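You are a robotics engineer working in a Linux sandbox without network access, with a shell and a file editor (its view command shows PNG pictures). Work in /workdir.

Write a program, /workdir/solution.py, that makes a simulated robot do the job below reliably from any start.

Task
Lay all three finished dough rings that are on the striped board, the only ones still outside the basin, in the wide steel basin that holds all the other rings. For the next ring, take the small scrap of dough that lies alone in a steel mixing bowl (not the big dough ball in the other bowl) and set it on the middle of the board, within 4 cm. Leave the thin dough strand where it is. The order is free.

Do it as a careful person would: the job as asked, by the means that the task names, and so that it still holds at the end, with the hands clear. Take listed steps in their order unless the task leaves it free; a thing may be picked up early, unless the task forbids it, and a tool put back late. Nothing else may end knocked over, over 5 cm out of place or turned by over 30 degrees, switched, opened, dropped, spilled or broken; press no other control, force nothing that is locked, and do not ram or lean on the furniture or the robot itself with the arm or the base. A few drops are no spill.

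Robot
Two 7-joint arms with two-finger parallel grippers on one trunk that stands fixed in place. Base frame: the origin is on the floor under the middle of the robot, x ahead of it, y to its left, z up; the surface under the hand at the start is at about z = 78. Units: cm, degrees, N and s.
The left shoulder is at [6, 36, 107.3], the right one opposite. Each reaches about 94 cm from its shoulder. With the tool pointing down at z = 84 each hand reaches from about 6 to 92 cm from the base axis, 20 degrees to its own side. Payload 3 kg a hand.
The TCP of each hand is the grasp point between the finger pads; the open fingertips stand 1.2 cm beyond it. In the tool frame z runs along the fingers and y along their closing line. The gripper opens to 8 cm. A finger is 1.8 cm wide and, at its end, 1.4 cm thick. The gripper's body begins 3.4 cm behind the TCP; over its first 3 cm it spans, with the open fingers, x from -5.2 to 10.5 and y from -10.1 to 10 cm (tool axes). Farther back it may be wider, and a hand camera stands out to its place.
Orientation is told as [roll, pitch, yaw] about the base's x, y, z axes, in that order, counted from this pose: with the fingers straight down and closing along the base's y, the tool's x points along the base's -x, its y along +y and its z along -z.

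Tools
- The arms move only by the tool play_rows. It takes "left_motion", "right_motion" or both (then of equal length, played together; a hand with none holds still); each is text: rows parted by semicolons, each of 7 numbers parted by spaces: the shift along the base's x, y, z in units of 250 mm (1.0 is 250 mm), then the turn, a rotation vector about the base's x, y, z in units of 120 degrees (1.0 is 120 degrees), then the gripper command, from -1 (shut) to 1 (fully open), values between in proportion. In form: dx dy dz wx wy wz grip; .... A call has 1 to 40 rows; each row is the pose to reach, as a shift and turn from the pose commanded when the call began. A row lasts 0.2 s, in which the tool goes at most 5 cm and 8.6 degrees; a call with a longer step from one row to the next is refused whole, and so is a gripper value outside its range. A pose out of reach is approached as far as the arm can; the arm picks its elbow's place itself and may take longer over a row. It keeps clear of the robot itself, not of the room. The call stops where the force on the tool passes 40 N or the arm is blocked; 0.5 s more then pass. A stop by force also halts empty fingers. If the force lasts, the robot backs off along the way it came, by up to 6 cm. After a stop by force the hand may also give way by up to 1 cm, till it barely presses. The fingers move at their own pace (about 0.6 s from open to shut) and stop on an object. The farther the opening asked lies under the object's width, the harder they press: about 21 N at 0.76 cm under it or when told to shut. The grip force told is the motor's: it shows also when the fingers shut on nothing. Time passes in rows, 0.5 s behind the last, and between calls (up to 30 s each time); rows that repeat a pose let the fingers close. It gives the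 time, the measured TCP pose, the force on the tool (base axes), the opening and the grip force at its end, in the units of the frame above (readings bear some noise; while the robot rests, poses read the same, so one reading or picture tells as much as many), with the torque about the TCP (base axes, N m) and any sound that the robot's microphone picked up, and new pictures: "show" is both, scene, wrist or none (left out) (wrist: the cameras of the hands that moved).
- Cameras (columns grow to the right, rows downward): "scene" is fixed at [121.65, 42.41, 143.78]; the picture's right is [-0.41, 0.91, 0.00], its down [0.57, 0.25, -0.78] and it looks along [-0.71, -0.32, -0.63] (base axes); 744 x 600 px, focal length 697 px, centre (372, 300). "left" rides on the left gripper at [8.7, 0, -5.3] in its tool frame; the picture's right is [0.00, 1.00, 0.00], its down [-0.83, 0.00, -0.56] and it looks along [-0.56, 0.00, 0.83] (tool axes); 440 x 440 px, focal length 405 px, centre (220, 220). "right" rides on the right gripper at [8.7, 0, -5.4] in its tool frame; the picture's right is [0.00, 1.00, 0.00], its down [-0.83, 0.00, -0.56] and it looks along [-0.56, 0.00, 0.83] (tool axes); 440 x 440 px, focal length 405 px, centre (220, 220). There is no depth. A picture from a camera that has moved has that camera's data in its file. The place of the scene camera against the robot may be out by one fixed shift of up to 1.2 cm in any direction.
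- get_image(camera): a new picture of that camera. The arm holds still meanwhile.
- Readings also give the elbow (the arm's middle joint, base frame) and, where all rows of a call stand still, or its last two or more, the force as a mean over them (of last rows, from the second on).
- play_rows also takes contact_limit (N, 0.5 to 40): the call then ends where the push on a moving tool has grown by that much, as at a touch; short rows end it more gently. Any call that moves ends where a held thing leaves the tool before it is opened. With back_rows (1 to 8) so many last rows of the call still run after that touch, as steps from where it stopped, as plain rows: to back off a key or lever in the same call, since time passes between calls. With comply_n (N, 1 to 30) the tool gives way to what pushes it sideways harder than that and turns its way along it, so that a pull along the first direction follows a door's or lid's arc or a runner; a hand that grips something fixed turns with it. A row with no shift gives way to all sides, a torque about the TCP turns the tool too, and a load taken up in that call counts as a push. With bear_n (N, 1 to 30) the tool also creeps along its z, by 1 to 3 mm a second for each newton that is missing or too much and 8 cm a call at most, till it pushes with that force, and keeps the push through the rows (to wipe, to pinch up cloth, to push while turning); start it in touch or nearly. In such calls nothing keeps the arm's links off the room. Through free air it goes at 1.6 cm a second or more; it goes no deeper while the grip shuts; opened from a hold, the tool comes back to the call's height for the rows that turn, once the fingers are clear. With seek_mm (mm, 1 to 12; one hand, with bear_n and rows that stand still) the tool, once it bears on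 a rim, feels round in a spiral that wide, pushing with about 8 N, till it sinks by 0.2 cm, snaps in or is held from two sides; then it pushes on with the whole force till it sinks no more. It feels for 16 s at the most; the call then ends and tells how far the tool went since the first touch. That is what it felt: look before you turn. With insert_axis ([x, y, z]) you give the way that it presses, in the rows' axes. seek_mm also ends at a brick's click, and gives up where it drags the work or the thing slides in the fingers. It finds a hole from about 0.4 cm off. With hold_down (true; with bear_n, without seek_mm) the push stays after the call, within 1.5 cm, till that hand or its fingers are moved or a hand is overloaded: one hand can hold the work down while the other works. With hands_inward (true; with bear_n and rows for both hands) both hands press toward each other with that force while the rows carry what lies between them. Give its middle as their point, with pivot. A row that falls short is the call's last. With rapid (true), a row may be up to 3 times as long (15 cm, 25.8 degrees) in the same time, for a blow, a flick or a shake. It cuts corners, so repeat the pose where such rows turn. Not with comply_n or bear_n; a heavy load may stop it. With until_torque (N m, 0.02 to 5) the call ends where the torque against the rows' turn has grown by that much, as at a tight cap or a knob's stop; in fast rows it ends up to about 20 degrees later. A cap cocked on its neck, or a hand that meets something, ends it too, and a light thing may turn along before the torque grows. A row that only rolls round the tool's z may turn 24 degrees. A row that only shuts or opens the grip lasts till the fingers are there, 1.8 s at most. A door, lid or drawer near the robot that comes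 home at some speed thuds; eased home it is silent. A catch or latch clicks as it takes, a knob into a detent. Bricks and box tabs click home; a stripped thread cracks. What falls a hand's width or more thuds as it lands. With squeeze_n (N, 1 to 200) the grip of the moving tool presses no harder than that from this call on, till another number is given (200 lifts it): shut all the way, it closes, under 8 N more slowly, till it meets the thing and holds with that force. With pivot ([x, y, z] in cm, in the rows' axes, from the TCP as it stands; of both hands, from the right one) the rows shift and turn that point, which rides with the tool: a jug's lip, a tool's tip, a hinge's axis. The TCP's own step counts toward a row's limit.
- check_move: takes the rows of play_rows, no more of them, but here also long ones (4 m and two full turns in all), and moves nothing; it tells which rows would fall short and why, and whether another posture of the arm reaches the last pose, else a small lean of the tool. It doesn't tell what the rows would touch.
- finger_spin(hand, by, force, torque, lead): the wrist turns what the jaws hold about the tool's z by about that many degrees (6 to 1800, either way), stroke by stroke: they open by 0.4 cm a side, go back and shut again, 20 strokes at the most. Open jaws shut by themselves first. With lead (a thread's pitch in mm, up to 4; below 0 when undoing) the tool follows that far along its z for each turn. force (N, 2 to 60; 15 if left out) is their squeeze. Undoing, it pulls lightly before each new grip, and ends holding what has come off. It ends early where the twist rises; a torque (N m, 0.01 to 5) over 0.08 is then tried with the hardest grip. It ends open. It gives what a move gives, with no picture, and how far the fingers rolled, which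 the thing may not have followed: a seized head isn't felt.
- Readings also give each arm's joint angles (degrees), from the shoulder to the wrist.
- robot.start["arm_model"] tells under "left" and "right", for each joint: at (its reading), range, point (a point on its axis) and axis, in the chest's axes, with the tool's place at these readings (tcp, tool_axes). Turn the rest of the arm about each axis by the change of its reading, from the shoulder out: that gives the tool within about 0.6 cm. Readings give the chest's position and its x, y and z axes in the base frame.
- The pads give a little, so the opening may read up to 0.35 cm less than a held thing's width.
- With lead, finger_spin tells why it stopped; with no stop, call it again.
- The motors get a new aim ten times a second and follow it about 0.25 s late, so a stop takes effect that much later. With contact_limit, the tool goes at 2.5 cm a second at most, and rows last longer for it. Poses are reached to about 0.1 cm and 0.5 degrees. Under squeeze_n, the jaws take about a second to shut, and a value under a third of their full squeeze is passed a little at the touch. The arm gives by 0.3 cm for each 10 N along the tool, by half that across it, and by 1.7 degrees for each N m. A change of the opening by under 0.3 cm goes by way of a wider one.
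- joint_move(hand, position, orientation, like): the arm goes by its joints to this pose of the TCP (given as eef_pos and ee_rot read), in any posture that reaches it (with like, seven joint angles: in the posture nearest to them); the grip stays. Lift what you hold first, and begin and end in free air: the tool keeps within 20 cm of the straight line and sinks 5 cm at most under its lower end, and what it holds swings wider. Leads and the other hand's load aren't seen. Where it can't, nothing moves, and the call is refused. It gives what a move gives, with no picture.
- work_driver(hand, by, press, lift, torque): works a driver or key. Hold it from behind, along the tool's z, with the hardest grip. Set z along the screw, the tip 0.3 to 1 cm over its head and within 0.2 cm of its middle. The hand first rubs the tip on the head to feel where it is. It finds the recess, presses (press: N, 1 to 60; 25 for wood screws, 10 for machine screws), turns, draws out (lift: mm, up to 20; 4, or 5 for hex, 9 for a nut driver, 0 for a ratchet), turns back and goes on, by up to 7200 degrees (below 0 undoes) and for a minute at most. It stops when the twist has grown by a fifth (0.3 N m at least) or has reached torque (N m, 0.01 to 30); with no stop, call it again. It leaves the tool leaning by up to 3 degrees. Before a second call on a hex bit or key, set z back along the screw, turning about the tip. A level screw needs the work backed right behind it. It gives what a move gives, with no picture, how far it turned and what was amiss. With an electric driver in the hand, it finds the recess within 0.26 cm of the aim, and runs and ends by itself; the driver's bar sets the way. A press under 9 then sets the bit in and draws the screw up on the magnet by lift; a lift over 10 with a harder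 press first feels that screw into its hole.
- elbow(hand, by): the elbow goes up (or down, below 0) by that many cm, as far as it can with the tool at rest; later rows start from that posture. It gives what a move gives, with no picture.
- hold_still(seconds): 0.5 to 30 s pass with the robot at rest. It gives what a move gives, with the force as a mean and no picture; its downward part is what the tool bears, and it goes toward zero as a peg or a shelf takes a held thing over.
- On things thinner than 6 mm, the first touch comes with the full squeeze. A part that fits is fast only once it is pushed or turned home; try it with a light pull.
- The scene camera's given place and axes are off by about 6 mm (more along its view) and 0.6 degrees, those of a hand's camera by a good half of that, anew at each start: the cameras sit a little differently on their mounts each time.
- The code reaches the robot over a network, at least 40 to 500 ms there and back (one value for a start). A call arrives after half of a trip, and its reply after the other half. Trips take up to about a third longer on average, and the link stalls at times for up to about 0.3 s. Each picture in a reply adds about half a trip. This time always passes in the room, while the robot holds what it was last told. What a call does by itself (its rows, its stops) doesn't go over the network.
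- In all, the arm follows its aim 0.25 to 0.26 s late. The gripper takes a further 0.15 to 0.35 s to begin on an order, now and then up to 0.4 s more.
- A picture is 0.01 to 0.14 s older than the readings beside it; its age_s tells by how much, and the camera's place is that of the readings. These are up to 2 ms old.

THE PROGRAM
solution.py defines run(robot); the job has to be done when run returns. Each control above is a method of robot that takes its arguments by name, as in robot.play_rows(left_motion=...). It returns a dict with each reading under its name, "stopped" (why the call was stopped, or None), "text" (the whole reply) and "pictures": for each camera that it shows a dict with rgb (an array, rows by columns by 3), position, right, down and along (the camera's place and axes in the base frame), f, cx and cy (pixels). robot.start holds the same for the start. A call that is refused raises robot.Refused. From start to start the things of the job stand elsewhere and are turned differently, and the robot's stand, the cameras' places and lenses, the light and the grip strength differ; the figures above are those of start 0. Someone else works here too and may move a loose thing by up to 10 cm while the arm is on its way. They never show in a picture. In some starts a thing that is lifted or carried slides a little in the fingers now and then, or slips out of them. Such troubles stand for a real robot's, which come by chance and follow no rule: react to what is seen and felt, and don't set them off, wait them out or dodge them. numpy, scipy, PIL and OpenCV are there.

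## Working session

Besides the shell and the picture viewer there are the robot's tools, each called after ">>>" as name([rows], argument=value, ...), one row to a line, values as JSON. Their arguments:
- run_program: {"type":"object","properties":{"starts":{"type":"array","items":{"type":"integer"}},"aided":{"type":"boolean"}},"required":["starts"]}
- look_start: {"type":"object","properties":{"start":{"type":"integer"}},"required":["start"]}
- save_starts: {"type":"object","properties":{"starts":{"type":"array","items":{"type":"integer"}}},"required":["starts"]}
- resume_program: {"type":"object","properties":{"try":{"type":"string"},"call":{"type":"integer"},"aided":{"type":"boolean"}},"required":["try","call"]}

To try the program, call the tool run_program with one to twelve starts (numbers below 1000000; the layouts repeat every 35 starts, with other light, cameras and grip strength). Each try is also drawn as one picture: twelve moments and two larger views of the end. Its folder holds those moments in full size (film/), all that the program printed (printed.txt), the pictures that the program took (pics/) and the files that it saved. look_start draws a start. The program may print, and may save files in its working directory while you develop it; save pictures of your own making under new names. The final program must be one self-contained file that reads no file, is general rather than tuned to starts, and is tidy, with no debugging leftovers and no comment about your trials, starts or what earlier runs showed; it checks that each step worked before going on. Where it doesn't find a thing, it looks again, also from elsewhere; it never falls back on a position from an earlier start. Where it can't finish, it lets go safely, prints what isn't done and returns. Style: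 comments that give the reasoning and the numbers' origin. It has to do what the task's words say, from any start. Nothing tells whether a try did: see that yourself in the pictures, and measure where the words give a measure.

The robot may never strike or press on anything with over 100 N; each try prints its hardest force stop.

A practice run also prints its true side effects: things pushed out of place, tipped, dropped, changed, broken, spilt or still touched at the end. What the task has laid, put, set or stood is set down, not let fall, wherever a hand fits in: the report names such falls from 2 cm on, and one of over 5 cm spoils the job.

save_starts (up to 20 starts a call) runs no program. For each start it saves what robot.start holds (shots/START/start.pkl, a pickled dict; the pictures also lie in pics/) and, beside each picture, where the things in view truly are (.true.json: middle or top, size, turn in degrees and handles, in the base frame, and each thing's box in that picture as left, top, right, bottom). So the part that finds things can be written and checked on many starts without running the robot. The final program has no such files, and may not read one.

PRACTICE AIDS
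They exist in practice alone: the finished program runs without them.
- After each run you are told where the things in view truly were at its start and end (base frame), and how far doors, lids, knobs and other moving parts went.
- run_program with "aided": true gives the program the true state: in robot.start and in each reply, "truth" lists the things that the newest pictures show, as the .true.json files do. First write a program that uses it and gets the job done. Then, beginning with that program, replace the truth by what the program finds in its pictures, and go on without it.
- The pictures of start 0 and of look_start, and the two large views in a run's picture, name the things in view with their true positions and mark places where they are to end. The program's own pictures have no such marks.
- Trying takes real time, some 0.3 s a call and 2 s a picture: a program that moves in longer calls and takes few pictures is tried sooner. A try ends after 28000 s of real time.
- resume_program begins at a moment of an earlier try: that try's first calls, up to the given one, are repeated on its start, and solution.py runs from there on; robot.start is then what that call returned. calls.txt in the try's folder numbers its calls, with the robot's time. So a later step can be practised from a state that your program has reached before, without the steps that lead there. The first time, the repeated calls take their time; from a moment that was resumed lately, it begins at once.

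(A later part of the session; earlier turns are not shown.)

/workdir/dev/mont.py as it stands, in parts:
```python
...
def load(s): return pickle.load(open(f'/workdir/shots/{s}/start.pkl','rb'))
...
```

>>> run_program(starts=[1,2,3,4,5,6,7,8], aided=true)

```text
start 1: the program ran to its end; ended at 102 s after 57 calls; force stops 1, the hardest at 40 N; side effects: none; picture: runs/005_start1/film.png
truly, at the start (base frame, cm): dough scrap middle [71.2, 28.1, 79.2]; striped board top [44.0, 23.0, 79.6], turned 90.0 degrees; dough ring middle [42.0, 14.0, 79.8]; basin top [68.7, -12.5, 78.4], turned 90.0 degrees; dough ring middle [49.0, 17.0, 79.8]; dough ring middle [38.0, 19.0, 79.8]; steel mixing bowl middle [71.0, 28.0, 82.1], turned 90.0 degrees; steel mixing bowl middle [56.0, 52.5, 82.1], turned 90.0 degrees; dough strand middle [38.9, 32.0, 79.8]; striped board middle [44.0, 22.7, 78.8], turned 90.0 degrees; dough ball middle [56.5, 52.0, 80.5]; wide steel basin middle [68.7, -12.5, 82.0], turned 90.0 degrees; dough ring middle [66.7, -21.4, 78.6]; dough ring middle [66.1, -23.8, 78.6]; hanging ring middle [44.3, 6.5, 78.5], turned to -0.4 degrees (shut -1.0, open 100.0); dough ring middle [66.6, -26.3, 78.6]
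truly, at the end (base frame, cm): dough scrap middle [44.0, 22.9, 80.4]; striped board top [44.0, 23.0, 79.6], turned 90.0 degrees; dough ring middle [65.0, -12.4, 78.6]; basin top [68.7, -12.4, 78.4], turned 90.0 degrees; dough ring middle [68.7, -12.5, 78.6]; dough ring middle [72.4, -12.6, 78.6]; dough strand middle [38.9, 32.0, 79.8]; striped board middle [44.0, 22.7, 78.8], turned 90.0 degrees; hanging ring middle [44.3, 6.5, 78.5], turned to -0.2 degrees (shut -1.0, open 100.0); wide steel basin middle [52.5, -49.8, 82.0], turned 90.0 degrees
truly, parts that move: hanging ring turns from -1 (shut) to 100 (open) degrees: -0.4 at the start, -0.4 to -0.2 on the way, -0.2 at the end
 -12.5]
 right t 77.4 aim [ 36 -30 115] at [35.95, -30.19, 114.73] [0.1, -0.3, 0.0] F [0.7, 1.2, 0.5] T [0.0, 0.05, -0.03] op 3.47 0.0 stop None
 left t 79.8 aim [ 61.2  28.1 104. ] at [61.1, 28.03, 103.88] [0.1, 0.1, 0.0] F [0.4, -0.2, 1.1] T [0.0, 0.01, 0.04] op 4.0 0.1 stop None
 left t 82.8 aim [71.2 28.1 91. ] at [71.34, 28.22, 91.22] [0.1, -0.1, -90.3] F [-0.2, -0.5, 0.0] T [-0.02, -0.03, 0.02] op 4.0 0.0 stop None
 left t 84.0 aim [71.2 28.1 84. ] at [71.18, 28.14, 83.77] [-0.2, -0.1, -90.0] F [-0.8, 0.6, 0.0] T [-0.02, 0.01, 0.0] op 4.0 0.1 stop None
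 left t 86.8 aim [71.2 28.1 79. ] at [71.17, 27.93, 79.61] [-0.1, -0.1, -90.0] F [-0.2, 0.7, 1.1] T [0.01, -0.03, 0.0] op 4.0 0.1 stop stopped in row 10 (left hand): the force on the tool changed by as much as was asked; the commanded pose now lies on the row's line, as far along as the tool got
 left t 87.5 aim [71.17 27.93 79.71] at [71.16, 27.93, 79.73] [-0.2, -0.1, -90.0] F [0.7, -0.1, -0.1] T [0.0, -0.03, 0.04] op 4.0 0.0 stop None
 left t 89.4 aim [71.16 27.93 79.73] at [71.16, 27.94, 79.74] [-0.2, -0.1, -90.0] F [0.3, -0.1, 0.3] T [-0.01, 0.01, 0.01] op 1.84 0.7 stop None
 left t 91.2 aim [71.2 28.1 90. ] at [71.25, 28.17, 90.04] [-0.2, -0.1, -90.0] F [-0.2, -0.3, -1.2] T [0.0, 0.02, -0.01] op 1.82 0.3 stop None
CHANGE scrap_lift dough scrap [71.3 28.1 79.2] [71.1 28.4 89.5] None
 left t 93.2 aim [44.  22.7 90. ] at [43.84, 22.81, 89.85] [0.1, -0.1, -90.0] F [0.9, 0.4, -0.7] T [-0.02, 0.03, 0.06] op 1.82 0.9 stop None
CHANGE board_high dough scrap [71.1 28.4 89.5] [43.7 23.  89.3] None
 left t 94.2 aim [44.  22.7 82.5] at [43.93, 22.63, 82.53] [-0.2, 0.0, -90.1] F [-0.1, -0.5, 0.9] T [0.0, -0.05, -0.02] op 1.82 0.7 stop None
 left t 96.0 aim [44.  22.7 80. ] at [44.2, 22.67, 80.84] [-0.2, -0.1, -90.0] F [-0.2, -1.0, -0.2] T [0.01, -0.01, -0.03] op 1.82 0.6 stop stopped in row 6 (left hand): the force on the tool changed by as much as was asked; the commanded pose now lies on the row's line, as far along as the tool got
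 left t 97.6 aim [44.2  22.67 80.84] at [44.2, 22.68, 80.83] [-0.2, -0.1, -90.0] F [-1.2, -0.1, -0.6] T [-0.03, 0.0, 0.02] op 4.0 0.1 stop None
 left t 98.9 aim [44.  22.7 90. ] at [43.87, 22.69, 89.87] [-0.1, -0.1, -90.0] F [-0.1, -0.2, 0.0] T [0.0, 0.05, -0.01] op 4.0 0.1 stop None
 left t 101.9 aim [ 36  25 115] at [36.07, 24.86, 115.17] [0.1, 0.1, 0.1] F [-0.6, -0.6, 0.2] T [-0.03, 0.01, -0.02] op 4.0 0.1 stop None
CHANGE end dough scrap [43.7 23.  89.3] [44.  22.9 80.4] None

start 2: the program ran to its end; ended at 102 s after 57 calls; force stops 1, the hardest at 40 N; side effects: none; picture: runs/005_start2/film.png
truly, at the start (base frame, cm): dough scrap middle [71.2, 18.1, 79.2]; striped board top [44.0, 13.0, 79.6], turned 90.0 degrees; dough ring middle [42.0, 4.0, 79.8]; basin top [68.7, -22.5, 78.4], turned 90.0 degrees; dough ring middle [49.0, 7.0, 79.8]; dough ring middle [38.0, 9.0, 79.8]; steel mixing bowl middle [71.0, 18.0, 82.1], turned 90.0 degrees; steel mixing bowl middle [56.0, 42.5, 82.1], turned 90.0 degrees; hanging ring middle [44.3, -3.5, 78.5], turned to -0.4 degrees (shut -1.0, open 100.0); wide steel basin middle [68.7, -22.5, 82.0], turned 90.0 degrees; dough ball middle [56.5, 42.0, 80.5]; striped board middle [44.0, 12.7, 78.8], turned 90.0 degrees; dough ring middle [67.7, -8.6, 78.6]; dough ring middle [68.8, -10.9, 78.6]; dough ring middle [66.7, -31.4, 78.6]; dough strand middle [38.9, 22.0, 79.8]
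truly, at the end (base frame, cm): dough scrap middle [43.9, 12.6, 80.4]; striped board top [44.0, 13.0, 79.6], turned 90.0 degrees; dough ring middle [65.4, -22.5, 78.6]; basin top [68.9, -22.4, 78.4], turned 90.0 degrees; dough ring middle [69.0, -22.3, 78.6]; dough ring middle [72.6, -22.6, 78.6]; dough strand middle [38.9, 22.0, 79.8]; striped board middle [44.0, 12.7, 78.8], turned 90.0 degrees; steel mixing bowl middle [56.0, 42.5, 82.1], turned 90.0 degrees; dough ball middle [56.5, 42.0, 80.5]
truly, parts that move: hanging ring turns from -1 (shut) to 100 (open) degrees: -0.4 at the start, -0.4 to -0.2 on the way, -0.4 at the end
.6  78.6] [ 72.5 -22.5]
 right t 75.7 aim [ 36 -30 115] at [36.5, -30.1, 115.18] [0.0, 0.0, 0.0] F [-0.5, -0.1, 0.2] T [-0.03, 0.0, 0.01] op 3.52 0.1 stop None
 left t 78.5 aim [ 61.2  18.1 104. ] at [61.14, 18.27, 104.23] [0.1, 0.1, 0.0] F [-0.6, -0.5, 0.5] T [0.0, 0.0, -0.01] op 3.99 0.1 stop None
 left t 81.6 aim [71.2 18.1 91. ] at [71.35, 18.05, 90.72] [-0.3, 0.1, -90.0] F [0.0, -0.6, 0.4] T [0.02, -0.03, 0.0] op 3.99 0.1 stop None
 left t 82.9 aim [71.2 18.1 84. ] at [71.29, 18.05, 83.88] [-0.3, 0.1, -89.7] F [0.3, 0.6, 0.6] T [0.01, 0.02, -0.01] op 3.99 0.2 stop None
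 left t 85.8 aim [71.2 18.1 79. ] at [70.97, 18.09, 79.63] [-0.2, 0.1, -89.7] F [0.2, 0.7, 0.4] T [0.01, 0.0, -0.02] op 3.99 0.0 stop stopped in row 10 (left hand): the force on the tool changed by as much as was asked; the commanded pose now lies on the row's line, as far along as the tool got
 left t 86.6 aim [70.97 18.09 79.73] at [70.96, 18.09, 79.72] [-0.2, 0.1, -89.7] F [0.1, 0.6, 0.5] T [0.01, -0.02, 0.0] op 3.99 0.1 stop None
 left t 88.5 aim [70.96 18.09 79.72] at [70.96, 18.11, 79.73] [-0.2, 0.1, -90.2] F [0.2, -0.2, -1.0] T [0.0, 0.0, -0.02] op 1.83 1.4 stop None
 left t 90.3 aim [71.2 18.1 90. ] at [71.51, 17.96, 89.84] [-0.3, 0.1, -90.2] F [0.5, -0.6, -1.2] T [-0.01, 0.04, -0.01] op 1.82 0.5 stop None
CHANGE scrap_lift dough scrap [71.2 18.1 79.2] [71.3 18.  89.3] None
 left t 92.6 aim [44.  12.7 90. ] at [43.78, 12.84, 90.09] [0.0, 0.0, -90.2] F [0.0, 0.1, 0.3] T [0.02, 0.03, 0.02] op 1.82 0.5 stop None
CHANGE board_high dough scrap [71.3 18.  89.3] [43.6 12.9 89.6] None
 left t 93.7 aim [44.  12.7 82.5] at [43.76, 12.78, 82.52] [-0.3, 0.1, -90.3] F [0.1, 0.2, 0.1] T [0.0, -0.05, 0.02] op 1.82 0.7 stop None
 left t 95.5 aim [44.  12.7 80. ] at [44.12, 12.6, 80.84] [-0.2, 0.1, -90.2] F [-1.2, -0.4, -0.1] T [-0.02, 0.01, 0.0] op 1.82 0.7 stop stopped in row 6 (left hand): the force on the tool changed by as much as was asked; the commanded pose now lies on the row's line, as far along as the tool got
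 left t 97.1 aim [44.12 12.6  80.84] at [44.12, 12.6, 80.84] [-0.2, 0.1, -90.2] F [0.3, 0.3, 0.4] T [0.02, 0.02, -0.03] op 4.03 0.0 stop None
 left t 98.3 aim [44.  12.7 90. ] at [43.82, 12.8, 89.91] [-0.2, 0.0, -90.2] F [-0.1, -0.5, -0.5] T [0.01, 0.03, 0.02] op 4.03 0.1 stop None
 left t 101.4 aim [ 36  25 115] at [36.13, 24.83, 115.02] [0.0, -0.3, 0.4] F [-0.5, 0.2, -0.3] T [-0.02, 0.01, 0.0] op 4.03 0.1 stop None
CHANGE end dough scrap [43.6 12.9 89.6] [43.9 12.6 80.4] None

start 3: the program ran to its end; ended at 102 s after 57 calls; force stops 0; side effects: none; picture: runs/005_start3/film.png
truly, at the start (base frame, cm): dough scrap middle [71.2, 23.1, 79.2]; striped board top [44.0, 18.0, 79.6], turned 90.0 degrees; dough ring middle [42.0, 9.0, 79.8]; basin top [68.7, -17.5, 78.4], turned 90.0 degrees; dough ring middle [49.0, 12.0, 79.8]; dough ring middle [38.0, 14.0, 79.8]; steel mixing bowl middle [71.0, 23.0, 82.1], turned 90.0 degrees; striped board middle [44.0, 17.7, 78.8], turned 90.0 degrees; dough strand middle [38.9, 27.0, 79.8]; steel mixing bowl middle [56.0, 47.5, 82.1], turned 90.0 degrees; wide steel basin middle [68.7, -17.5, 82.0], turned 90.0 degrees; dough ball middle [56.5, 47.0, 80.5]; dough ring middle [68.8, -5.9, 78.6]; dough ring middle [73.9, -7.4, 78.6]; dough ring middle [71.7, -6.0, 78.6]; dough ring middle [76.0, -8.8, 78.6]
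truly, at the end (base frame, cm): dough scrap middle [43.9, 17.8, 80.4]; striped board top [44.0, 18.0, 79.6], turned 90.0 degrees; dough ring middle [65.2, -17.6, 78.6]; basin top [68.7, -17.5, 78.4], turned 90.0 degrees; dough ring middle [68.7, -17.6, 78.6]; dough ring middle [72.3, -17.4, 78.6]; dough strand middle [38.9, 27.0, 79.8]; striped board middle [44.0, 17.7, 78.8], turned 90.0 degrees; hanging ring middle [44.3, 1.5, 78.5], turned to -0.2 degrees (shut -1.0, open 100.0); steel mixing bowl middle [56.0, 47.5, 82.1], turned 90.0 degrees
truly, parts that move: hanging ring turns from -1 (shut) to 100 (open) degrees: -0.4 at the start, -0.4 to -0.2 on the way, -0.2 at the end
7.5]
 right t 74.8 aim [ 36 -30 115] at [36.12, -29.99, 115.12] [0.1, -0.2, 0.1] F [0.3, 0.3, -0.3] T [0.02, 0.03, 0.01] op 3.5 0.0 stop None
 left t 77.4 aim [ 61.2  23.1 104. ] at [60.99, 22.95, 104.06] [0.1, 0.1, 0.0] F [0.6, -0.2, 0.2] T [-0.01, 0.01, 0.04] op 3.99 0.0 stop None
 left t 80.5 aim [71.2 23.1 91. ] at [71.22, 23.34, 90.89] [-0.2, -0.1, -90.2] F [0.4, -0.3, 0.1] T [-0.02, -0.01, 0.0] op 3.99 0.0 stop None
 left t 81.7 aim [71.2 23.1 84. ] at [71.32, 23.11, 84.11] [-0.2, -0.1, -90.0] F [-0.4, -0.3, 0.3] T [-0.01, 0.04, 0.0] op 3.99 0.0 stop None
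 left t 84.7 aim [71.2 23.1 79. ] at [71.25, 23.04, 79.63] [-0.2, -0.1, -90.0] F [0.7, 0.5, 0.9] T [0.02, -0.03, 0.01] op 3.99 0.1 stop stopped in row 11 (left hand): the force on the tool changed by as much as was asked; the commanded pose now lies on the row's line, as far along as the tool got
 left t 85.5 aim [71.25 23.04 79.73] at [71.25, 23.06, 79.75] [-0.2, -0.1, -90.0] F [0.7, -0.1, -0.2] T [-0.01, -0.06, -0.03] op 3.99 0.0 stop None
 left t 87.4 aim [71.25 23.06 79.75] at [71.25, 23.06, 79.76] [-0.2, -0.1, -90.0] F [-0.5, 0.1, 0.7] T [-0.01, 0.0, 0.02] op 1.84 0.7 stop None
 left t 89.2 aim [71.2 23.1 90. ] at [71.31, 23.14, 90.03] [-0.2, -0.1, -90.0] F [0.0, -0.1, 0.6] T [-0.01, 0.03, 0.01] op 1.83 1.0 stop None
CHANGE scrap_lift dough scrap [71.2 23.1 79.2] [71.2 23.2 89.5] None
 left t 92.0 aim [44.  17.7 90. ] at [43.88, 17.62, 90.15] [-0.2, -0.1, -90.0] F [-0.6, 1.3, -0.6] T [0.02, 0.01, 0.02] op 1.83 0.9 stop None
CHANGE board_high dough scrap [71.2 23.2 89.5] [43.7 17.7 89.6] None
 left t 93.8 aim [44.  17.7 82.5] at [44.0, 17.56, 82.26] [-0.2, -0.1, -90.0] F [0.1, -1.0, 0.1] T [0.01, 0.02, 0.02] op 1.83 0.5 stop None
 left t 95.5 aim [44.  17.7 80. ] at [44.04, 17.76, 80.83] [-0.2, -0.1, -90.0] F [-0.9, -0.4, 0.8] T [-0.02, -0.01, -0.01] op 1.83 0.5 stop stopped in row 5 (left hand): the force on the tool changed by as much as was asked; the commanded pose now lies on the row's line, as far along as the tool got
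 left t 97.1 aim [44.04 17.76 80.83] at [44.04, 17.76, 80.83] [-0.2, -0.1, -90.0] F [-0.6, 0.4, -0.6] T [0.0, -0.02, 0.0] op 4.04 0.0 stop None
 left t 98.3 aim [44.  17.7 90. ] at [43.9, 17.57, 89.98] [-0.2, -0.1, -90.0] F [0.3, 0.1, 0.1] T [0.01, 0.0, 0.0] op 4.04 0.2 stop None
 left t 101.5 aim [ 36  25 115] at [36.01, 25.15, 115.1] [-0.2, 0.0, 0.1] F [0.9, -0.1, 0.7] T [-0.01, 0.0, 0.03] op 4.04 0.0 stop None
CHANGE end dough scrap [43.7 17.7 89.6] [43.9 17.8 80.4] None

start 4: the program ran to its end; ended at 105 s after 57 calls; force stops 1, the hardest at 40 N; side effects: none; picture: runs/005_start4/film.png
truly, at the start (base frame, cm): dough scrap middle [71.2, 33.1, 79.2]; striped board top [44.0, 28.0, 79.6], turned 90.0 degrees; dough ring middle [42.0, 19.0, 79.8]; basin top [68.7, -7.5, 78.4], turned 90.0 degrees; dough ring middle [49.0, 22.0, 79.8]; dough ring middle [38.0, 24.0, 79.8]; dough strand middle [38.9, 37.0, 79.8]; striped board middle [44.0, 27.7, 78.8], turned 90.0 degrees; steel mixing bowl middle [71.0, 33.0, 82.1], turned 90.0 degrees; steel mixing bowl middle [56.0, 57.5, 82.1], turned 90.0 degrees; dough ball middle [56.5, 57.0, 80.5]; hanging ring middle [44.3, 11.5, 78.5], turned to -0.4 degrees (shut -1.0, open 100.0); wide steel basin middle [68.7, -7.5, 82.0], turned 90.0 degrees; dough ring middle [66.7, -16.4, 78.6]; dough ring middle [66.1, -18.8, 78.6]; dough ring middle [67.7, 6.4, 78.6]
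truly, at the end (base frame, cm): dough scrap middle [71.1, 33.2, 79.4]; striped board top [44.0, 28.0, 79.6], turned 90.0 degrees; dough ring middle [65.2, -7.6, 78.6]; basin top [68.7, -7.5, 78.4], turned 90.0 degrees; dough ring middle [68.8, -7.5, 78.6]; dough ring middle [72.2, -7.5, 78.6]; striped board middle [44.0, 27.7, 78.8], turned 90.0 degrees; dough strand middle [39.0, 37.0, 79.8]; hanging ring middle [44.3, 11.5, 78.5], turned to -0.4 degrees (shut -1.0, open 100.0); wide steel basin middle [52.5, -44.8, 82.0], turned 90.0 degrees
truly, parts that move: hanging ring turns from -1 (shut) to 100 (open) degrees: -0.4 at the start, -0.4 to -0.2 on the way, -0.4 at the end
ed pose is now the measured one
 right t 73.7 aim [72.3 -7.5 89. ] at [72.32, -7.48, 89.0] [0.0, -0.1, 0.0] F [0.9, -0.6, 0.0] T [0.01, 0.01, -0.01] op 3.5 0.1 stop None
RING 2 [72.2 -7.5 78.6] [72.3 -7.5]
 right t 77.0 aim [ 36 -30 115] at [36.07, -30.12, 115.06] [0.2, -0.4, 0.0] F [-0.1, 0.1, 0.9] T [0.01, 0.04, -0.01] op 3.5 0.0 stop None
 left t 79.7 aim [ 61.2  33.1 104. ] at [61.22, 33.01, 104.29] [0.1, 0.2, 0.0] F [-1.3, 0.6, -0.1] T [-0.01, -0.02, 0.01] op 3.97 0.1 stop None
 left t 82.8 aim [71.2 33.1 91. ] at [71.16, 33.15, 90.72] [-0.1, -0.5, -90.2] F [0.2, -0.3, 0.9] T [0.0, -0.04, -0.02] op 3.97 0.1 stop None
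 left t 84.1 aim [71.2 33.1 84. ] at [71.17, 33.2, 83.99] [0.0, -0.5, -90.0] F [0.7, -0.2, 0.0] T [0.08, -0.02, -0.02] op 3.97 0.1 stop None
 left t 86.9 aim [71.2 33.1 79. ] at [71.23, 33.07, 79.64] [-0.1, -0.5, -90.0] F [-0.4, 0.1, -0.2] T [-0.01, -0.03, 0.0] op 3.97 0.0 stop stopped in row 10 (left hand): the force on the tool changed by as much as was asked; the commanded pose now lies on the row's line, as far along as the tool got
 left t 87.8 aim [71.23 33.07 79.74] at [71.16, 32.99, 79.74] [0.0, -0.5, -90.0] F [0.4, 0.2, 0.5] T [-0.01, -0.01, -0.02] op 3.97 0.0 stop None
 left t 90.1 aim [71.16 32.99 79.74] at [71.17, 33.0, 79.78] [0.0, -0.5, -90.0] F [-0.7, -0.3, 0.2] T [-0.04, 0.01, 0.01] op 1.8 0.1 stop None
 left t 92.0 aim [71.2 33.1 90. ] at [71.33, 33.22, 90.04] [0.0, -0.5, -90.0] F [-0.2, 0.0, -0.3] T [-0.01, 0.03, -0.03] op 1.8 0.0 stop None
 left t 94.9 aim [44.  27.7 90. ] at [43.91, 27.63, 89.86] [0.0, -0.5, -89.9] F [0.4, 1.2, 0.7] T [0.01, -0.03, -0.01] op 1.8 0.0 stop None
 left t 96.8 aim [44.  27.7 82.5] at [44.13, 27.61, 82.31] [0.0, -0.5, -90.0] F [0.1, 0.6, -0.6] T [-0.03, -0.02, 0.0] op 1.8 0.1 stop None
 left t 98.6 aim [44.  27.7 80. ] at [44.01, 27.76, 80.8] [0.0, -0.5, -90.0] F [-0.8, -0.1, 0.0] T [-0.01, 0.01, -0.01] op 1.8 0.0 stop stopped in row 5 (left hand): the force on the tool changed by as much as was asked; the commanded pose now lies on the row's line, as far along as the tool got
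 left t 100.3 aim [44.01 27.76 80.8 ] at [44.02, 27.75, 80.8] [0.0, -0.5, -90.0] F [-0.9, 0.2, 0.0] T [0.02, -0.02, -0.01] op 3.97 0.1 stop None
 left t 101.6 aim [44.  27.7 90. ] at [43.95, 27.68, 89.9] [0.0, -0.5, -90.0] F [1.1, 0.6, -0.6] T [0.01, 0.02, 0.0] op 3.97 0.1 stop None
 left t 104.6 aim [ 36  25 115] at [36.0, 25.14, 115.29] [-0.1, -0.1, 0.4] F [0.9, 0.3, -0.2] T [0.02, 0.03, -0.01] op 3.97 0.2 stop None

start 5: the program ran to its end; ended at 114 s after 57 calls; force stops 1, the hardest at 40 N; side effects: none; picture: runs/005_start5/film.png
truly, at the start (base frame, cm): dough scrap middle [71.2, 28.1, 79.2]; striped board top [44.0, 23.0, 79.6], turned 90.0 degrees; dough ring middle [42.0, 14.0, 79.8]; basin top [68.7, -12.5, 78.4], turned 90.0 degrees; dough ring middle [49.0, 17.0, 79.8]; dough ring middle [38.0, 19.0, 79.8]; dough strand middle [38.9, 32.0, 79.8]; striped board middle [44.0, 22.7, 78.8], turned 90.0 degrees; wide steel basin middle [68.7, -12.5, 82.0], turned 90.0 degrees; steel mixing bowl middle [56.0, 52.5, 82.1], turned 90.0 degrees; dough ring middle [66.7, -21.4, 78.6]; dough ring middle [66.1, -23.8, 78.6]; dough ball middle [56.5, 52.0, 80.5]; dough ring middle [66.6, -26.3, 78.6]; dough ring middle [69.4, -21.8, 78.6]; dough ring middle [68.6, -24.2, 78.6]
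truly, at the end (base frame, cm): dough scrap middle [71.1, 28.1, 79.4]; striped board top [44.0, 23.1, 79.6], turned 90.0 degrees; dough ring middle [65.2, -12.5, 78.6]; basin top [68.7, -12.6, 78.4], turned 90.0 degrees; dough ring middle [68.8, -12.7, 78.6]; dough ring middle [72.3, -12.6, 78.6]; dough strand middle [38.9, 32.1, 79.8]; striped board middle [44.0, 22.7, 78.8], turned 90.0 degrees; hanging ring middle [44.3, 6.6, 78.5], turned to -0.4 degrees (shut -1.0, open 100.0); wide steel basin middle [52.5, -49.8, 82.0], turned 90.0 degrees
truly, parts that move: hanging ring turns from -1 (shut) to 100 (open) degrees: -0.4 at the start, -0.4 to -0.2 on the way, -0.4 at the end
.0] op 3.47 0.0 stop None
 right t 82.5 aim [ 72.3 -12.5  89. ] at [72.4, -12.41, 88.92] [0.1, -0.1, 0.1] F [0.0, 0.6, -1.4] T [0.02, 0.05, -0.02] op 3.47 0.0 stop None
RING 2 [ 72.3 -12.6  78.6] [ 72.3 -12.5]
 right t 86.0 aim [ 36 -30 115] at [35.92, -30.1, 115.24] [0.3, -0.5, 0.1] F [-0.5, 0.2, -0.2] T [-0.01, -0.02, 0.02] op 3.47 0.0 stop None
 left t 88.5 aim [ 61.2  28.1 104. ] at [61.12, 27.88, 103.89] [0.1, 0.2, 0.1] F [0.3, 0.3, 0.3] T [0.0, -0.02, -0.01] op 4.0 0.2 stop None
 left t 91.9 aim [71.2 28.1 91. ] at [71.38, 28.27, 91.21] [0.1, -0.1, -90.2] F [0.7, 0.0, 0.3] T [0.01, 0.0, 0.02] op 4.0 0.1 stop None
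 left t 93.4 aim [71.2 28.1 84. ] at [71.09, 28.16, 84.2] [0.1, -0.1, -89.9] F [-0.7, 1.3, 0.6] T [-0.01, -0.02, -0.01] op 4.0 0.0 stop None
 left t 96.3 aim [71.2 28.1 79. ] at [71.16, 27.99, 79.63] [0.1, -0.1, -89.9] F [0.0, 0.2, 0.1] T [-0.01, -0.01, -0.01] op 4.0 0.2 stop stopped in row 11 (left hand): the force on the tool changed by as much as was asked; the commanded pose now lies on the row's line, as far along as the tool got
 left t 97.2 aim [71.16 27.99 79.73] at [71.19, 28.12, 79.74] [0.1, -0.1, -89.9] F [-0.2, 0.1, -1.1] T [-0.02, 0.01, 0.03] op 4.0 0.1 stop None
 left t 99.5 aim [71.19 28.12 79.74] at [71.15, 28.07, 79.71] [0.2, -0.1, -89.9] F [0.5, -0.1, -0.4] T [0.02, -0.04, 0.01] op 1.8 0.0 stop None
 left t 101.5 aim [71.2 28.1 90. ] at [71.26, 28.07, 90.08] [0.1, -0.1, -89.9] F [-0.4, -0.5, -0.7] T [0.02, 0.01, -0.01] op 1.8 0.1 stop None
 left t 103.9 aim [44.  22.7 90. ] at [43.96, 22.86, 90.19] [0.3, -0.1, -89.9] F [-0.3, 0.6, 0.5] T [0.06, -0.01, 0.0] op 1.8 0.2 stop None
 left t 105.2 aim [44.  22.7 82.5] at [44.09, 22.69, 82.5] [0.1, -0.1, -89.9] F [-0.3, -0.3, 0.4] T [0.05, -0.05, -0.06] op 1.8 0.1 stop None
 left t 107.0 aim [44.  22.7 80. ] at [43.95, 22.66, 80.82] [0.1, -0.1, -89.9] F [-0.1, 0.0, 0.6] T [-0.03, 0.01, 0.0] op 1.8 0.1 stop stopped in row 5 (left hand): the force on the tool changed by as much as was asked; the commanded pose now lies on the row's line, as far along as the tool got
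 left t 108.8 aim [43.95 22.66 80.82] at [43.95, 22.66, 80.82] [0.1, -0.1, -89.9] F [0.8, -1.2, 0.4] T [0.01, -0.01, 0.03] op 4.03 0.2 stop None
 left t 110.2 aim [44.  22.7 90. ] at [44.18, 22.71, 89.87] [0.2, -0.2, -89.9] F [0.6, 0.1, -1.1] T [-0.06, 0.02, 0.0] op 4.03 0.1 stop None
 left t 113.3 aim [ 36  25 115] at [35.83, 24.99, 115.12] [-0.1, -0.2, -0.2] F [0.1, -0.6, -1.0] T [0.0, 0.03, 0.01] op 4.03 0.0 stop None

start 6: the program ran to its end; ended at 105 s after 57 calls; force stops 0; side effects: none; picture: runs/005_start6/film.png
truly, at the start (base frame, cm): dough scrap middle [71.2, 18.1, 79.2]; striped board top [44.0, 13.0, 79.6], turned 90.0 degrees; dough ring middle [42.0, 4.0, 79.8]; basin top [68.7, -22.5, 78.4], turned 90.0 degrees; dough ring middle [49.0, 7.0, 79.8]; dough ring middle [38.0, 9.0, 79.8]; steel mixing bowl middle [71.0, 18.0, 82.1], turned 90.0 degrees; wide steel basin middle [68.7, -22.5, 82.0], turned 90.0 degrees; dough ring middle [66.7, -31.4, 78.6]; dough ring middle [66.1, -33.8, 78.6]; dough ring middle [69.4, -31.8, 78.6]; dough ring middle [68.6, -34.2, 78.6]; dough ring middle [66.6, -36.3, 78.6]; dough ring middle [71.8, -30.7, 78.6]; dough ring middle [71.0, -33.8, 78.6]; dough ring middle [69.5, -36.4, 78.6]
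truly, at the end (base frame, cm): dough scrap middle [43.9, 12.7, 80.4]; striped board top [44.0, 13.0, 79.6], turned 90.0 degrees; dough ring middle [65.1, -22.6, 78.6]; basin top [68.7, -22.5, 78.4], turned 90.0 degrees; dough ring middle [68.5, -22.5, 78.6]; dough ring middle [72.4, -22.3, 78.6]; dough strand middle [38.9, 22.0, 79.8]; striped board middle [44.0, 12.7, 78.8], turned 90.0 degrees; steel mixing bowl middle [56.0, 42.5, 82.1], turned 90.0 degrees; dough ball middle [56.5, 42.0, 80.5]
truly, parts that move: hanging ring turns from -1 (shut) to 100 (open) degrees: -0.4 at the start, -0.4 to -0.2 on the way, -0.4 at the end
 [ 72.3 -22.4]
 right t 79.4 aim [ 36 -30 115] at [35.96, -29.89, 114.82] [0.0, 0.0, 0.0] F [0.7, -0.1, 1.2] T [0.02, 0.04, 0.0] op 3.53 0.1 stop None
 left t 82.2 aim [ 61.2  18.1 104. ] at [61.22, 18.13, 103.92] [0.1, 0.1, 0.0] F [0.5, 0.4, 0.3] T [-0.04, -0.02, -0.02] op 4.02 0.0 stop None
 left t 85.3 aim [71.2 18.1 91. ] at [71.25, 17.98, 91.18] [-0.2, 0.0, -90.3] F [0.6, 0.5, 0.1] T [0.01, 0.04, 0.02] op 4.02 0.1 stop None
 left t 86.5 aim [71.2 18.1 84. ] at [71.22, 18.15, 83.89] [-0.2, 0.0, -90.0] F [0.2, 0.0, 0.5] T [-0.01, 0.01, -0.02] op 4.02 0.1 stop None
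 left t 89.3 aim [71.2 18.1 79. ] at [71.09, 18.19, 79.65] [-0.2, 0.0, -90.0] F [0.0, 0.4, 0.6] T [-0.03, -0.04, 0.0] op 4.02 0.1 stop stopped in row 10 (left hand): the force on the tool changed by as much as was asked; the commanded pose now lies on the row's line, as far along as the tool got
 left t 90.1 aim [71.09 18.19 79.75] at [71.06, 18.2, 79.77] [-0.2, 0.0, -90.0] F [1.1, -0.1, 0.0] T [0.0, 0.01, 0.03] op 4.02 0.0 stop None
 left t 92.0 aim [71.06 18.2  79.77] at [71.06, 18.2, 79.78] [-0.2, 0.0, -90.0] F [-0.1, -0.1, 0.4] T [0.01, 0.01, -0.03] op 1.82 1.2 stop None
 left t 93.8 aim [71.2 18.1 90. ] at [71.34, 18.02, 90.11] [-0.2, -0.1, -90.0] F [-0.9, 0.2, -0.9] T [0.0, 0.03, -0.04] op 1.82 0.8 stop None
CHANGE scrap_lift dough scrap [71.2 18.1 79.2] [71.2 18.  89.6] None
 left t 96.1 aim [44.  12.7 90. ] at [43.9, 12.78, 89.98] [-0.1, 0.0, -90.0] F [-0.4, -0.6, -0.5] T [0.01, -0.02, 0.03] op 1.82 0.7 stop None
CHANGE board_high dough scrap [71.2 18.  89.6] [43.7 12.7 89.4] None
 left t 97.2 aim [44.  12.7 82.5] at [43.96, 12.6, 82.54] [-0.2, 0.0, -90.0] F [-0.3, 0.3, -0.2] T [0.03, -0.03, 0.01] op 1.82 0.3 stop None
 left t 98.9 aim [44.  12.7 80. ] at [43.99, 12.71, 80.83] [-0.2, 0.0, -90.0] F [0.1, -0.9, 1.7] T [0.0, 0.03, -0.05] op 1.82 1.3 stop stopped in row 6 (left hand): the force on the tool changed by as much as was asked; the commanded pose now lies on the row's line, as far along as the tool got
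 left t 100.6 aim [43.99 12.71 80.83] at [44.0, 12.7, 80.82] [-0.2, 0.0, -90.0] F [-0.6, 0.1, -0.4] T [0.0, -0.03, 0.01] op 4.03 0.1 stop None
 left t 101.8 aim [44.  12.7 90. ] at [43.98, 12.71, 89.9] [-0.2, -0.1, -90.0] F [0.2, 0.5, -0.6] T [-0.01, 0.04, -0.01] op 4.03 0.0 stop None
 left t 104.8 aim [ 36  25 115] at [35.98, 25.03, 115.05] [0.0, 0.0, 0.2] F [0.6, 1.0, 0.6] T [0.02, -0.04, -0.01] op 4.03 0.1 stop None
CHANGE end dough scrap [43.7 12.7 89.4] [43.9 12.7 80.4] None

start 7: the program ran to its end; ended at 96 s after 57 calls; force stops 1, the hardest at 40 N; side effects: none; picture: runs/005_start7/film.png
truly, at the start (base frame, cm): dough scrap middle [71.2, 23.1, 79.2]; striped board top [44.0, 18.0, 79.6], turned 90.0 degrees; dough ring middle [42.0, 9.0, 79.8]; basin top [68.7, -17.5, 78.4], turned 90.0 degrees; dough ring middle [49.0, 12.0, 79.8]; dough ring middle [38.0, 14.0, 79.8]; dough strand middle [38.9, 27.0, 79.8]; wide steel basin middle [68.7, -17.5, 82.0], turned 90.0 degrees; striped board middle [44.0, 17.7, 78.8], turned 90.0 degrees; dough ring middle [68.8, -5.9, 78.6]; dough ring middle [67.7, -3.5, 78.6]; dough ring middle [70.1, -4.0, 78.6]; dough ring middle [71.7, -6.0, 78.6]; dough ring middle [66.7, -26.4, 78.6]; dough ring middle [73.9, -7.4, 78.6]; dough ring middle [72.6, -3.9, 78.6]
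truly, at the end (base frame, cm): dough scrap middle [43.9, 17.8, 80.4]; striped board top [44.0, 18.0, 79.6], turned 90.0 degrees; dough ring middle [65.1, -17.5, 78.6]; basin top [68.8, -17.6, 78.4], turned 90.0 degrees; dough ring middle [49.0, 11.9, 79.8]; dough ring middle [72.2, -17.7, 78.6]; dough strand middle [38.9, 27.0, 79.8]; striped board middle [44.0, 17.7, 78.8], turned 90.0 degrees; hanging ring middle [44.3, 1.5, 78.5], turned to -0.4 degrees (shut -1.0, open 100.0); steel mixing bowl middle [56.0, 47.5, 82.1], turned 90.0 degrees
truly, parts that move: hanging ring turns from -1 (shut) to 100 (open) degrees: -0.4 at the start, -0.4 to -0.2 on the way, -0.4 at the end
72.4 -17.6]
 right t 70.0 aim [ 36 -30 115] at [35.86, -30.01, 114.97] [0.2, -0.4, 0.1] F [-0.5, 0.2, -0.3] T [-0.02, -0.01, 0.01] op 3.47 0.1 stop None
 left t 72.5 aim [ 61.2  23.1 104. ] at [61.27, 23.13, 103.98] [0.1, 0.1, 0.1] F [0.1, -0.3, 1.1] T [-0.06, -0.01, 0.0] op 4.01 0.1 stop None
 left t 75.6 aim [71.2 23.1 91. ] at [71.18, 23.03, 91.03] [-0.2, 0.0, -90.1] F [0.3, -0.7, 0.0] T [0.02, 0.01, 0.0] op 4.01 0.0 stop None
 left t 76.8 aim [71.2 23.1 84. ] at [70.94, 23.19, 84.14] [0.0, 0.0, -89.9] F [0.1, 0.7, -0.3] T [-0.01, 0.02, 0.04] op 4.01 0.0 stop None
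 left t 79.7 aim [71.2 23.1 79. ] at [71.27, 23.08, 79.61] [0.0, 0.0, -90.0] F [-0.5, -0.1, -0.4] T [0.01, -0.01, 0.03] op 4.01 0.1 stop stopped in row 11 (left hand): the force on the tool changed by as much as was asked; the commanded pose now lies on the row's line, as far along as the tool got
 left t 80.5 aim [71.27 23.08 79.71] at [71.29, 23.09, 79.61] [0.0, 0.0, -90.0] F [0.9, -0.5, -0.3] T [0.01, -0.01, 0.0] op 4.01 0.0 stop None
 left t 82.1 aim [71.29 23.09 79.61] at [71.33, 23.07, 79.69] [0.0, 0.0, -90.0] F [0.3, -0.5, 0.6] T [-0.02, -0.05, 0.01] op 1.82 0.5 stop None
 left t 83.9 aim [71.2 23.1 90. ] at [71.28, 23.05, 90.01] [0.0, 0.0, -90.0] F [-0.4, -0.6, -0.4] T [-0.04, 0.0, -0.03] op 1.82 1.0 stop None
CHANGE scrap_lift dough scrap [71.3 23.1 79.2] [71.1 23.1 89.5] None
 left t 86.7 aim [44.  17.7 90. ] at [43.86, 17.64, 89.82] [0.0, 0.0, -90.0] F [1.0, -0.1, -0.4] T [0.0, -0.03, 0.0] op 1.81 0.9 stop None
CHANGE board_high dough scrap [71.1 23.1 89.5] [43.7 17.7 89.4] None
 left t 88.5 aim [44.  17.7 82.5] at [43.95, 17.96, 82.76] [0.0, 0.0, -90.0] F [0.2, -0.2, -0.2] T [0.02, -0.01, 0.02] op 1.81 0.8 stop None
 left t 90.2 aim [44.  17.7 80. ] at [44.09, 17.74, 80.83] [0.0, 0.0, -90.0] F [0.3, -0.2, 0.8] T [-0.01, 0.03, -0.01] op 1.82 0.7 stop stopped in row 6 (left hand): the force on the tool changed by as much as was asked; the commanded pose now lies on the row's line, as far along as the tool got
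 left t 91.8 aim [44.09 17.74 80.83] at [44.09, 17.74, 80.83] [0.0, 0.0, -90.0] F [0.2, 0.1, -0.2] T [0.02, 0.04, -0.02] op 4.03 0.0 stop None
 left t 93.0 aim [44.  17.7 90. ] at [44.01, 17.67, 90.17] [0.0, -0.1, -89.9] F [-0.5, -0.3, -0.3] T [0.01, 0.0, -0.01] op 4.03 0.0 stop None
 left t 96.0 aim [ 36  25 115] at [35.95, 24.97, 114.9] [-0.1, 0.0, -0.2] F [0.1, 0.0, 0.4] T [0.06, -0.02, 0.01] op 4.03 0.1 stop None
CHANGE end dough scrap [43.7 17.7 89.4] [43.9 17.8 80.4] None

start 8: the program ran to its end; ended at 106 s after 57 calls; force stops 2, the hardest at 40 N; side effects: none; picture: runs/005_start8/film.png
truly, at the start (base frame, cm): dough scrap middle [71.2, 33.1, 79.2]; striped board top [44.0, 28.0, 79.6], turned 90.0 degrees; dough ring middle [42.0, 19.0, 79.8]; basin top [68.7, -7.5, 78.4], turned 90.0 degrees; dough ring middle [49.0, 22.0, 79.8]; dough ring middle [38.0, 24.0, 79.8]; hanging ring middle [44.3, 11.5, 78.5], turned to -0.4 degrees (shut -1.0, open 100.0); steel mixing bowl middle [56.0, 57.5, 82.1], turned 90.0 degrees; dough ball middle [56.5, 57.0, 80.5]; dough strand middle [38.9, 37.0, 79.8]; steel mixing bowl middle [71.0, 33.0, 82.1], turned 90.0 degrees; striped board middle [44.0, 27.7, 78.8], turned 90.0 degrees; wide steel basin middle [68.7, -7.5, 82.0], turned 90.0 degrees; dough ring middle [67.7, 6.4, 78.6]; dough ring middle [66.7, -16.4, 78.6]; dough ring middle [68.8, 4.1, 78.6]
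truly, at the end (base frame, cm): dough scrap middle [70.9, 33.2, 79.4]; striped board top [44.0, 28.0, 79.6], turned 90.0 degrees; dough ring middle [65.2, -7.5, 78.6]; basin top [68.8, -7.5, 78.4], turned 90.0 degrees; dough ring middle [68.9, -7.5, 78.6]; dough ring middle [72.3, -7.6, 78.6]; striped board middle [44.0, 27.7, 78.8], turned 90.0 degrees; dough strand middle [38.9, 37.0, 79.8]; hanging ring middle [44.3, 11.5, 78.5], turned to -0.2 degrees (shut -1.0, open 100.0); wide steel basin middle [52.5, -44.8, 82.0], turned 90.0 degrees
truly, parts that move: hanging ring turns from -1 (shut) to 100 (open) degrees: -0.4 at the start, -0.4 to -0.2 on the way, -0.2 at the end
.4 -7.5 89. ] at [72.42, -7.38, 88.98] [0.0, 0.0, 0.0] F [-0.4, -0.7, -1.1] T [-0.01, 0.01, 0.03] op 3.52 0.0 stop None
RING 2 [72.3 -7.6 78.6] [72.4 -7.5]
 right t 79.3 aim [ 36 -30 115] at [36.11, -30.02, 115.08] [0.1, -0.3, 0.0] F [-0.2, 0.2, 0.1] T [0.01, 0.0, 0.0] op 3.52 0.1 stop None
 left t 81.7 aim [ 61.2  33.1 104. ] at [61.18, 32.88, 104.11] [0.1, 0.1, 0.0] F [-0.5, -0.5, 0.6] T [0.01, -0.02, 0.01] op 3.99 0.1 stop None
 left t 84.8 aim [71.2 33.1 91. ] at [71.25, 33.25, 90.82] [0.1, -0.2, -90.2] F [0.0, -0.3, 0.4] T [-0.01, -0.01, 0.04] op 3.99 0.0 stop None
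 left t 86.1 aim [71.2 33.1 84. ] at [71.22, 33.28, 84.03] [0.0, -0.2, -90.0] F [-0.5, 0.0, -0.5] T [0.0, 0.0, -0.01] op 3.99 0.0 stop None
 left t 89.2 aim [71.2 33.1 79. ] at [71.1, 33.06, 79.64] [0.0, -0.2, -90.0] F [-0.1, 0.2, 0.1] T [0.0, 0.0, 0.01] op 3.99 0.0 stop stopped in row 11 (left hand): the force on the tool changed by as much as was asked; the commanded pose now lies on the row's line, as far along as the tool got
 left t 90.1 aim [71.1  33.06 79.74] at [71.03, 33.01, 79.73] [0.0, -0.2, -90.0] F [-0.3, 0.2, 0.6] T [0.0, 0.03, 0.02] op 3.99 0.0 stop None
 left t 92.0 aim [71.03 33.01 79.73] at [71.04, 33.0, 79.76] [0.0, -0.2, -90.0] F [0.6, 0.2, -0.8] T [0.0, -0.02, -0.01] op 1.87 0.1 stop None
 left t 93.8 aim [71.2 33.1 90. ] at [71.1, 33.07, 89.97] [0.0, -0.2, -90.0] F [-0.4, 0.7, -0.2] T [0.01, 0.0, -0.02] op 1.87 0.0 stop None
CHANGE scrap_lift dough scrap [71.2 33.1 79.2] [70.9 33.2 79.4] None
 left t 96.7 aim [44.  27.7 90. ] at [43.99, 27.54, 89.94] [0.0, -0.2, -90.0] F [0.1, -0.1, -0.2] T [-0.01, 0.0, 0.0] op 1.87 0.1 stop None
 left t 97.8 aim [44.  27.7 82.5] at [44.26, 27.83, 82.48] [0.0, -0.2, -90.0] F [-0.4, 0.1, 0.4] T [-0.01, 0.01, 0.02] op 1.87 0.0 stop None
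 left t 99.4 aim [44.  27.7 80. ] at [44.11, 27.75, 80.81] [-0.1, -0.2, -90.0] F [-0.8, 0.5, 1.6] T [0.01, 0.0, 0.0] op 1.84 0.1 stop stopped in row 5 (left hand): the force on the tool passed its limit at 40 N (the readings are from after the stop); the commanded pose is now the measured one
 left t 101.7 aim [44.11 27.75 80.81] at [44.05, 27.79, 80.85] [0.0, -0.2, -90.0] F [-0.2, -0.4, 0.0] T [-0.01, 0.03, 0.0] op 4.03 0.0 stop None
 left t 103.0 aim [44.  27.7 90. ] at [44.04, 27.58, 90.04] [0.0, -0.2, -90.0] F [0.3, 1.0, 0.0] T [0.0, 0.04, -0.01] op 4.03 0.0 stop None
 left t 106.0 aim [ 36  25 115] at [35.87, 25.01, 115.0] [0.1, 0.1, 0.3] F [0.5, -0.2, -0.9] T [0.0, 0.01, 0.01] op 4.03 0.1 stop None
```

```bash
cd /workdir; for s in 1 2 3 4 5 6 7 8; do echo == $s; grep -E -B1 "passed its limit|blocked|left the" runs/005_start$s/printed.txt | cut -c1-140; grep -E "^CHANGE" runs/005_start$s/printed.txt | grep -v "dough scrap"; done; grep -h "stop " runs/005_start*/printed.txt | sed 's/.* stop //' | sed 's/row [0-9]*/row N/' | sort | uniq -c
python3 - <<'E'
import pickle,numpy as np,cv2
ims=[]
for s,tags in [(4,['scrap_high','scrap_low','scrap_lift']),(5,['scrap_high','scrap_low','scrap_lift']),(8,['scrap_high','scrap_low','scrap_lift']),(7,['ring_low','ring_lift'])]:
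    L=pickle.load(open(f'runs/005_start{s}/log.pkl','rb'))
    for t,r in L:
        if t in tags:
            im=cv2.resize(list(r['pictures'].values())[0]['rgb'],(300,300),interpolation=cv2.INTER_AREA).copy(); cv2.putText(im,f'{s} {t}',(3,14),0,.5,(255,0,0),1); ims.append(im)
while len(ims)%6: ims.append(ims[0]*0)
cv2.imwrite('dev/t.png',np.vstack([np.hstack(ims[i:i+6]) for i in range(0,len(ims),6)])[:,:,::-1])
E
```

```text
== 1
 right t 22.6 aim [ 65.1 -12.5  81. ] at [65.12, -12.45, 80.95] [0.0, 0.0, 0.0] F [-0.7, -0.5, -0.2] T [-0.01, 0.01, -0.01] op 2.03 0.1 stop
 right t 24.0 aim [ 65.1 -12.5  79. ] at [65.02, -12.48, 79.6] [0.0, 0.0, 0.0] F [-0.4, 0.6, 1.0] T [0.01, -0.02, -0.01] op 2.03 0.0 stop st
== 2
 right t 55.3 aim [38.   9.  82.5] at [37.7, 8.86, 82.4] [0.0, 0.0, 0.0] F [-0.3, -0.1, 0.1] T [0.01, 0.0, 0.02] op 3.91 0.0 stop None
 right t 56.9 aim [38.  9. 80.] at [38.07, 8.8, 80.81] [0.0, 0.0, 0.0] F [0.6, 0.2, -0.3] T [-0.01, -0.01, -0.01] op 3.91 0.0 stop stopped i
== 3
== 4
 right t 71.2 aim [72.3 -7.5 79. ] at [72.22, -7.45, 79.6] [0.0, 0.0, 0.0] F [0.1, 0.6, 0.2] T [0.01, 0.01, 0.0] op 1.94 0.0 stop stopped in
 right t 72.4 aim [72.22 -7.45 79.6 ] at [72.22, -7.47, 79.62] [0.0, -0.1, 0.0] F [-0.2, 0.2, 0.1] T [-0.01, -0.02, 0.05] op 2.69 0.1 stop s
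== 5
 right t 27.3 aim [ 65.1 -12.5  79. ] at [65.16, -12.38, 79.64] [0.0, 0.0, 0.1] F [0.1, 0.6, -0.5] T [-0.02, -0.01, 0.02] op 2.0 0.0 stop st
 right t 28.6 aim [ 65.16 -12.38  79.64] at [65.12, -12.4, 79.66] [0.0, 0.1, 0.1] F [-0.3, -0.2, 0.5] T [-0.02, -0.03, 0.01] op 2.87 0.1 sto
== 6
== 7
 right t 54.0 aim [38.   14.   80.88] at [38.19, 14.01, 80.83] [0.0, -0.1, 0.1] F [-0.6, -0.2, -0.5] T [0.01, 0.01, -0.04] op 4.01 0.2 stop 
 right t 54.9 aim [38.19 14.01 80.83] at [38.21, 14.06, 80.92] [0.2, -0.1, 0.1] F [0.3, -0.3, 3.0] T [0.01, 0.01, -0.02] op 1.9 0.8 stop sto
== 8
 right t 71.8 aim [72.4 -7.5 81. ] at [72.4, -7.36, 80.89] [0.0, 0.0, 0.0] F [-0.5, 0.2, -0.2] T [0.01, 0.0, -0.02] op 1.91 0.1 stop None
 right t 73.3 aim [72.4 -7.5 79. ] at [72.3, -7.58, 79.62] [0.0, 0.0, 0.0] F [-1.2, -0.5, 0.4] T [-0.01, 0.0, 0.03] op 1.91 0.0 stop stopped
--
 left t 97.8 aim [44.  27.7 82.5] at [44.26, 27.83, 82.48] [0.0, -0.2, -90.0] F [-0.4, 0.1, 0.4] T [-0.01, 0.01, 0.02] op 1.87 0.0 stop None
 left t 99.4 aim [44.  27.7 80. ] at [44.11, 27.75, 80.81] [-0.1, -0.2, -90.0] F [-0.8, 0.5, 1.6] T [0.01, 0.0, 0.0] op 1.84 0.1 stop stoppe
    381 None
     15 stopped in row N (left hand): the force on the tool changed by as much as was asked; the commanded pose now lies on the row's line, as far along as the tool got
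      1 stopped in row N (left hand): the force on the tool passed its limit at 40 N (the readings are from after the stop); the commanded pose is now the measured one
     45 stopped in row N (right hand): the force on the tool changed by as much as was asked; the commanded pose now lies on the row's line, as far along as the tool got
      6 stopped in row N (right hand): the force on the tool passed its limit at 40 N (the readings are from after the stop); the commanded pose is now the measured one
```

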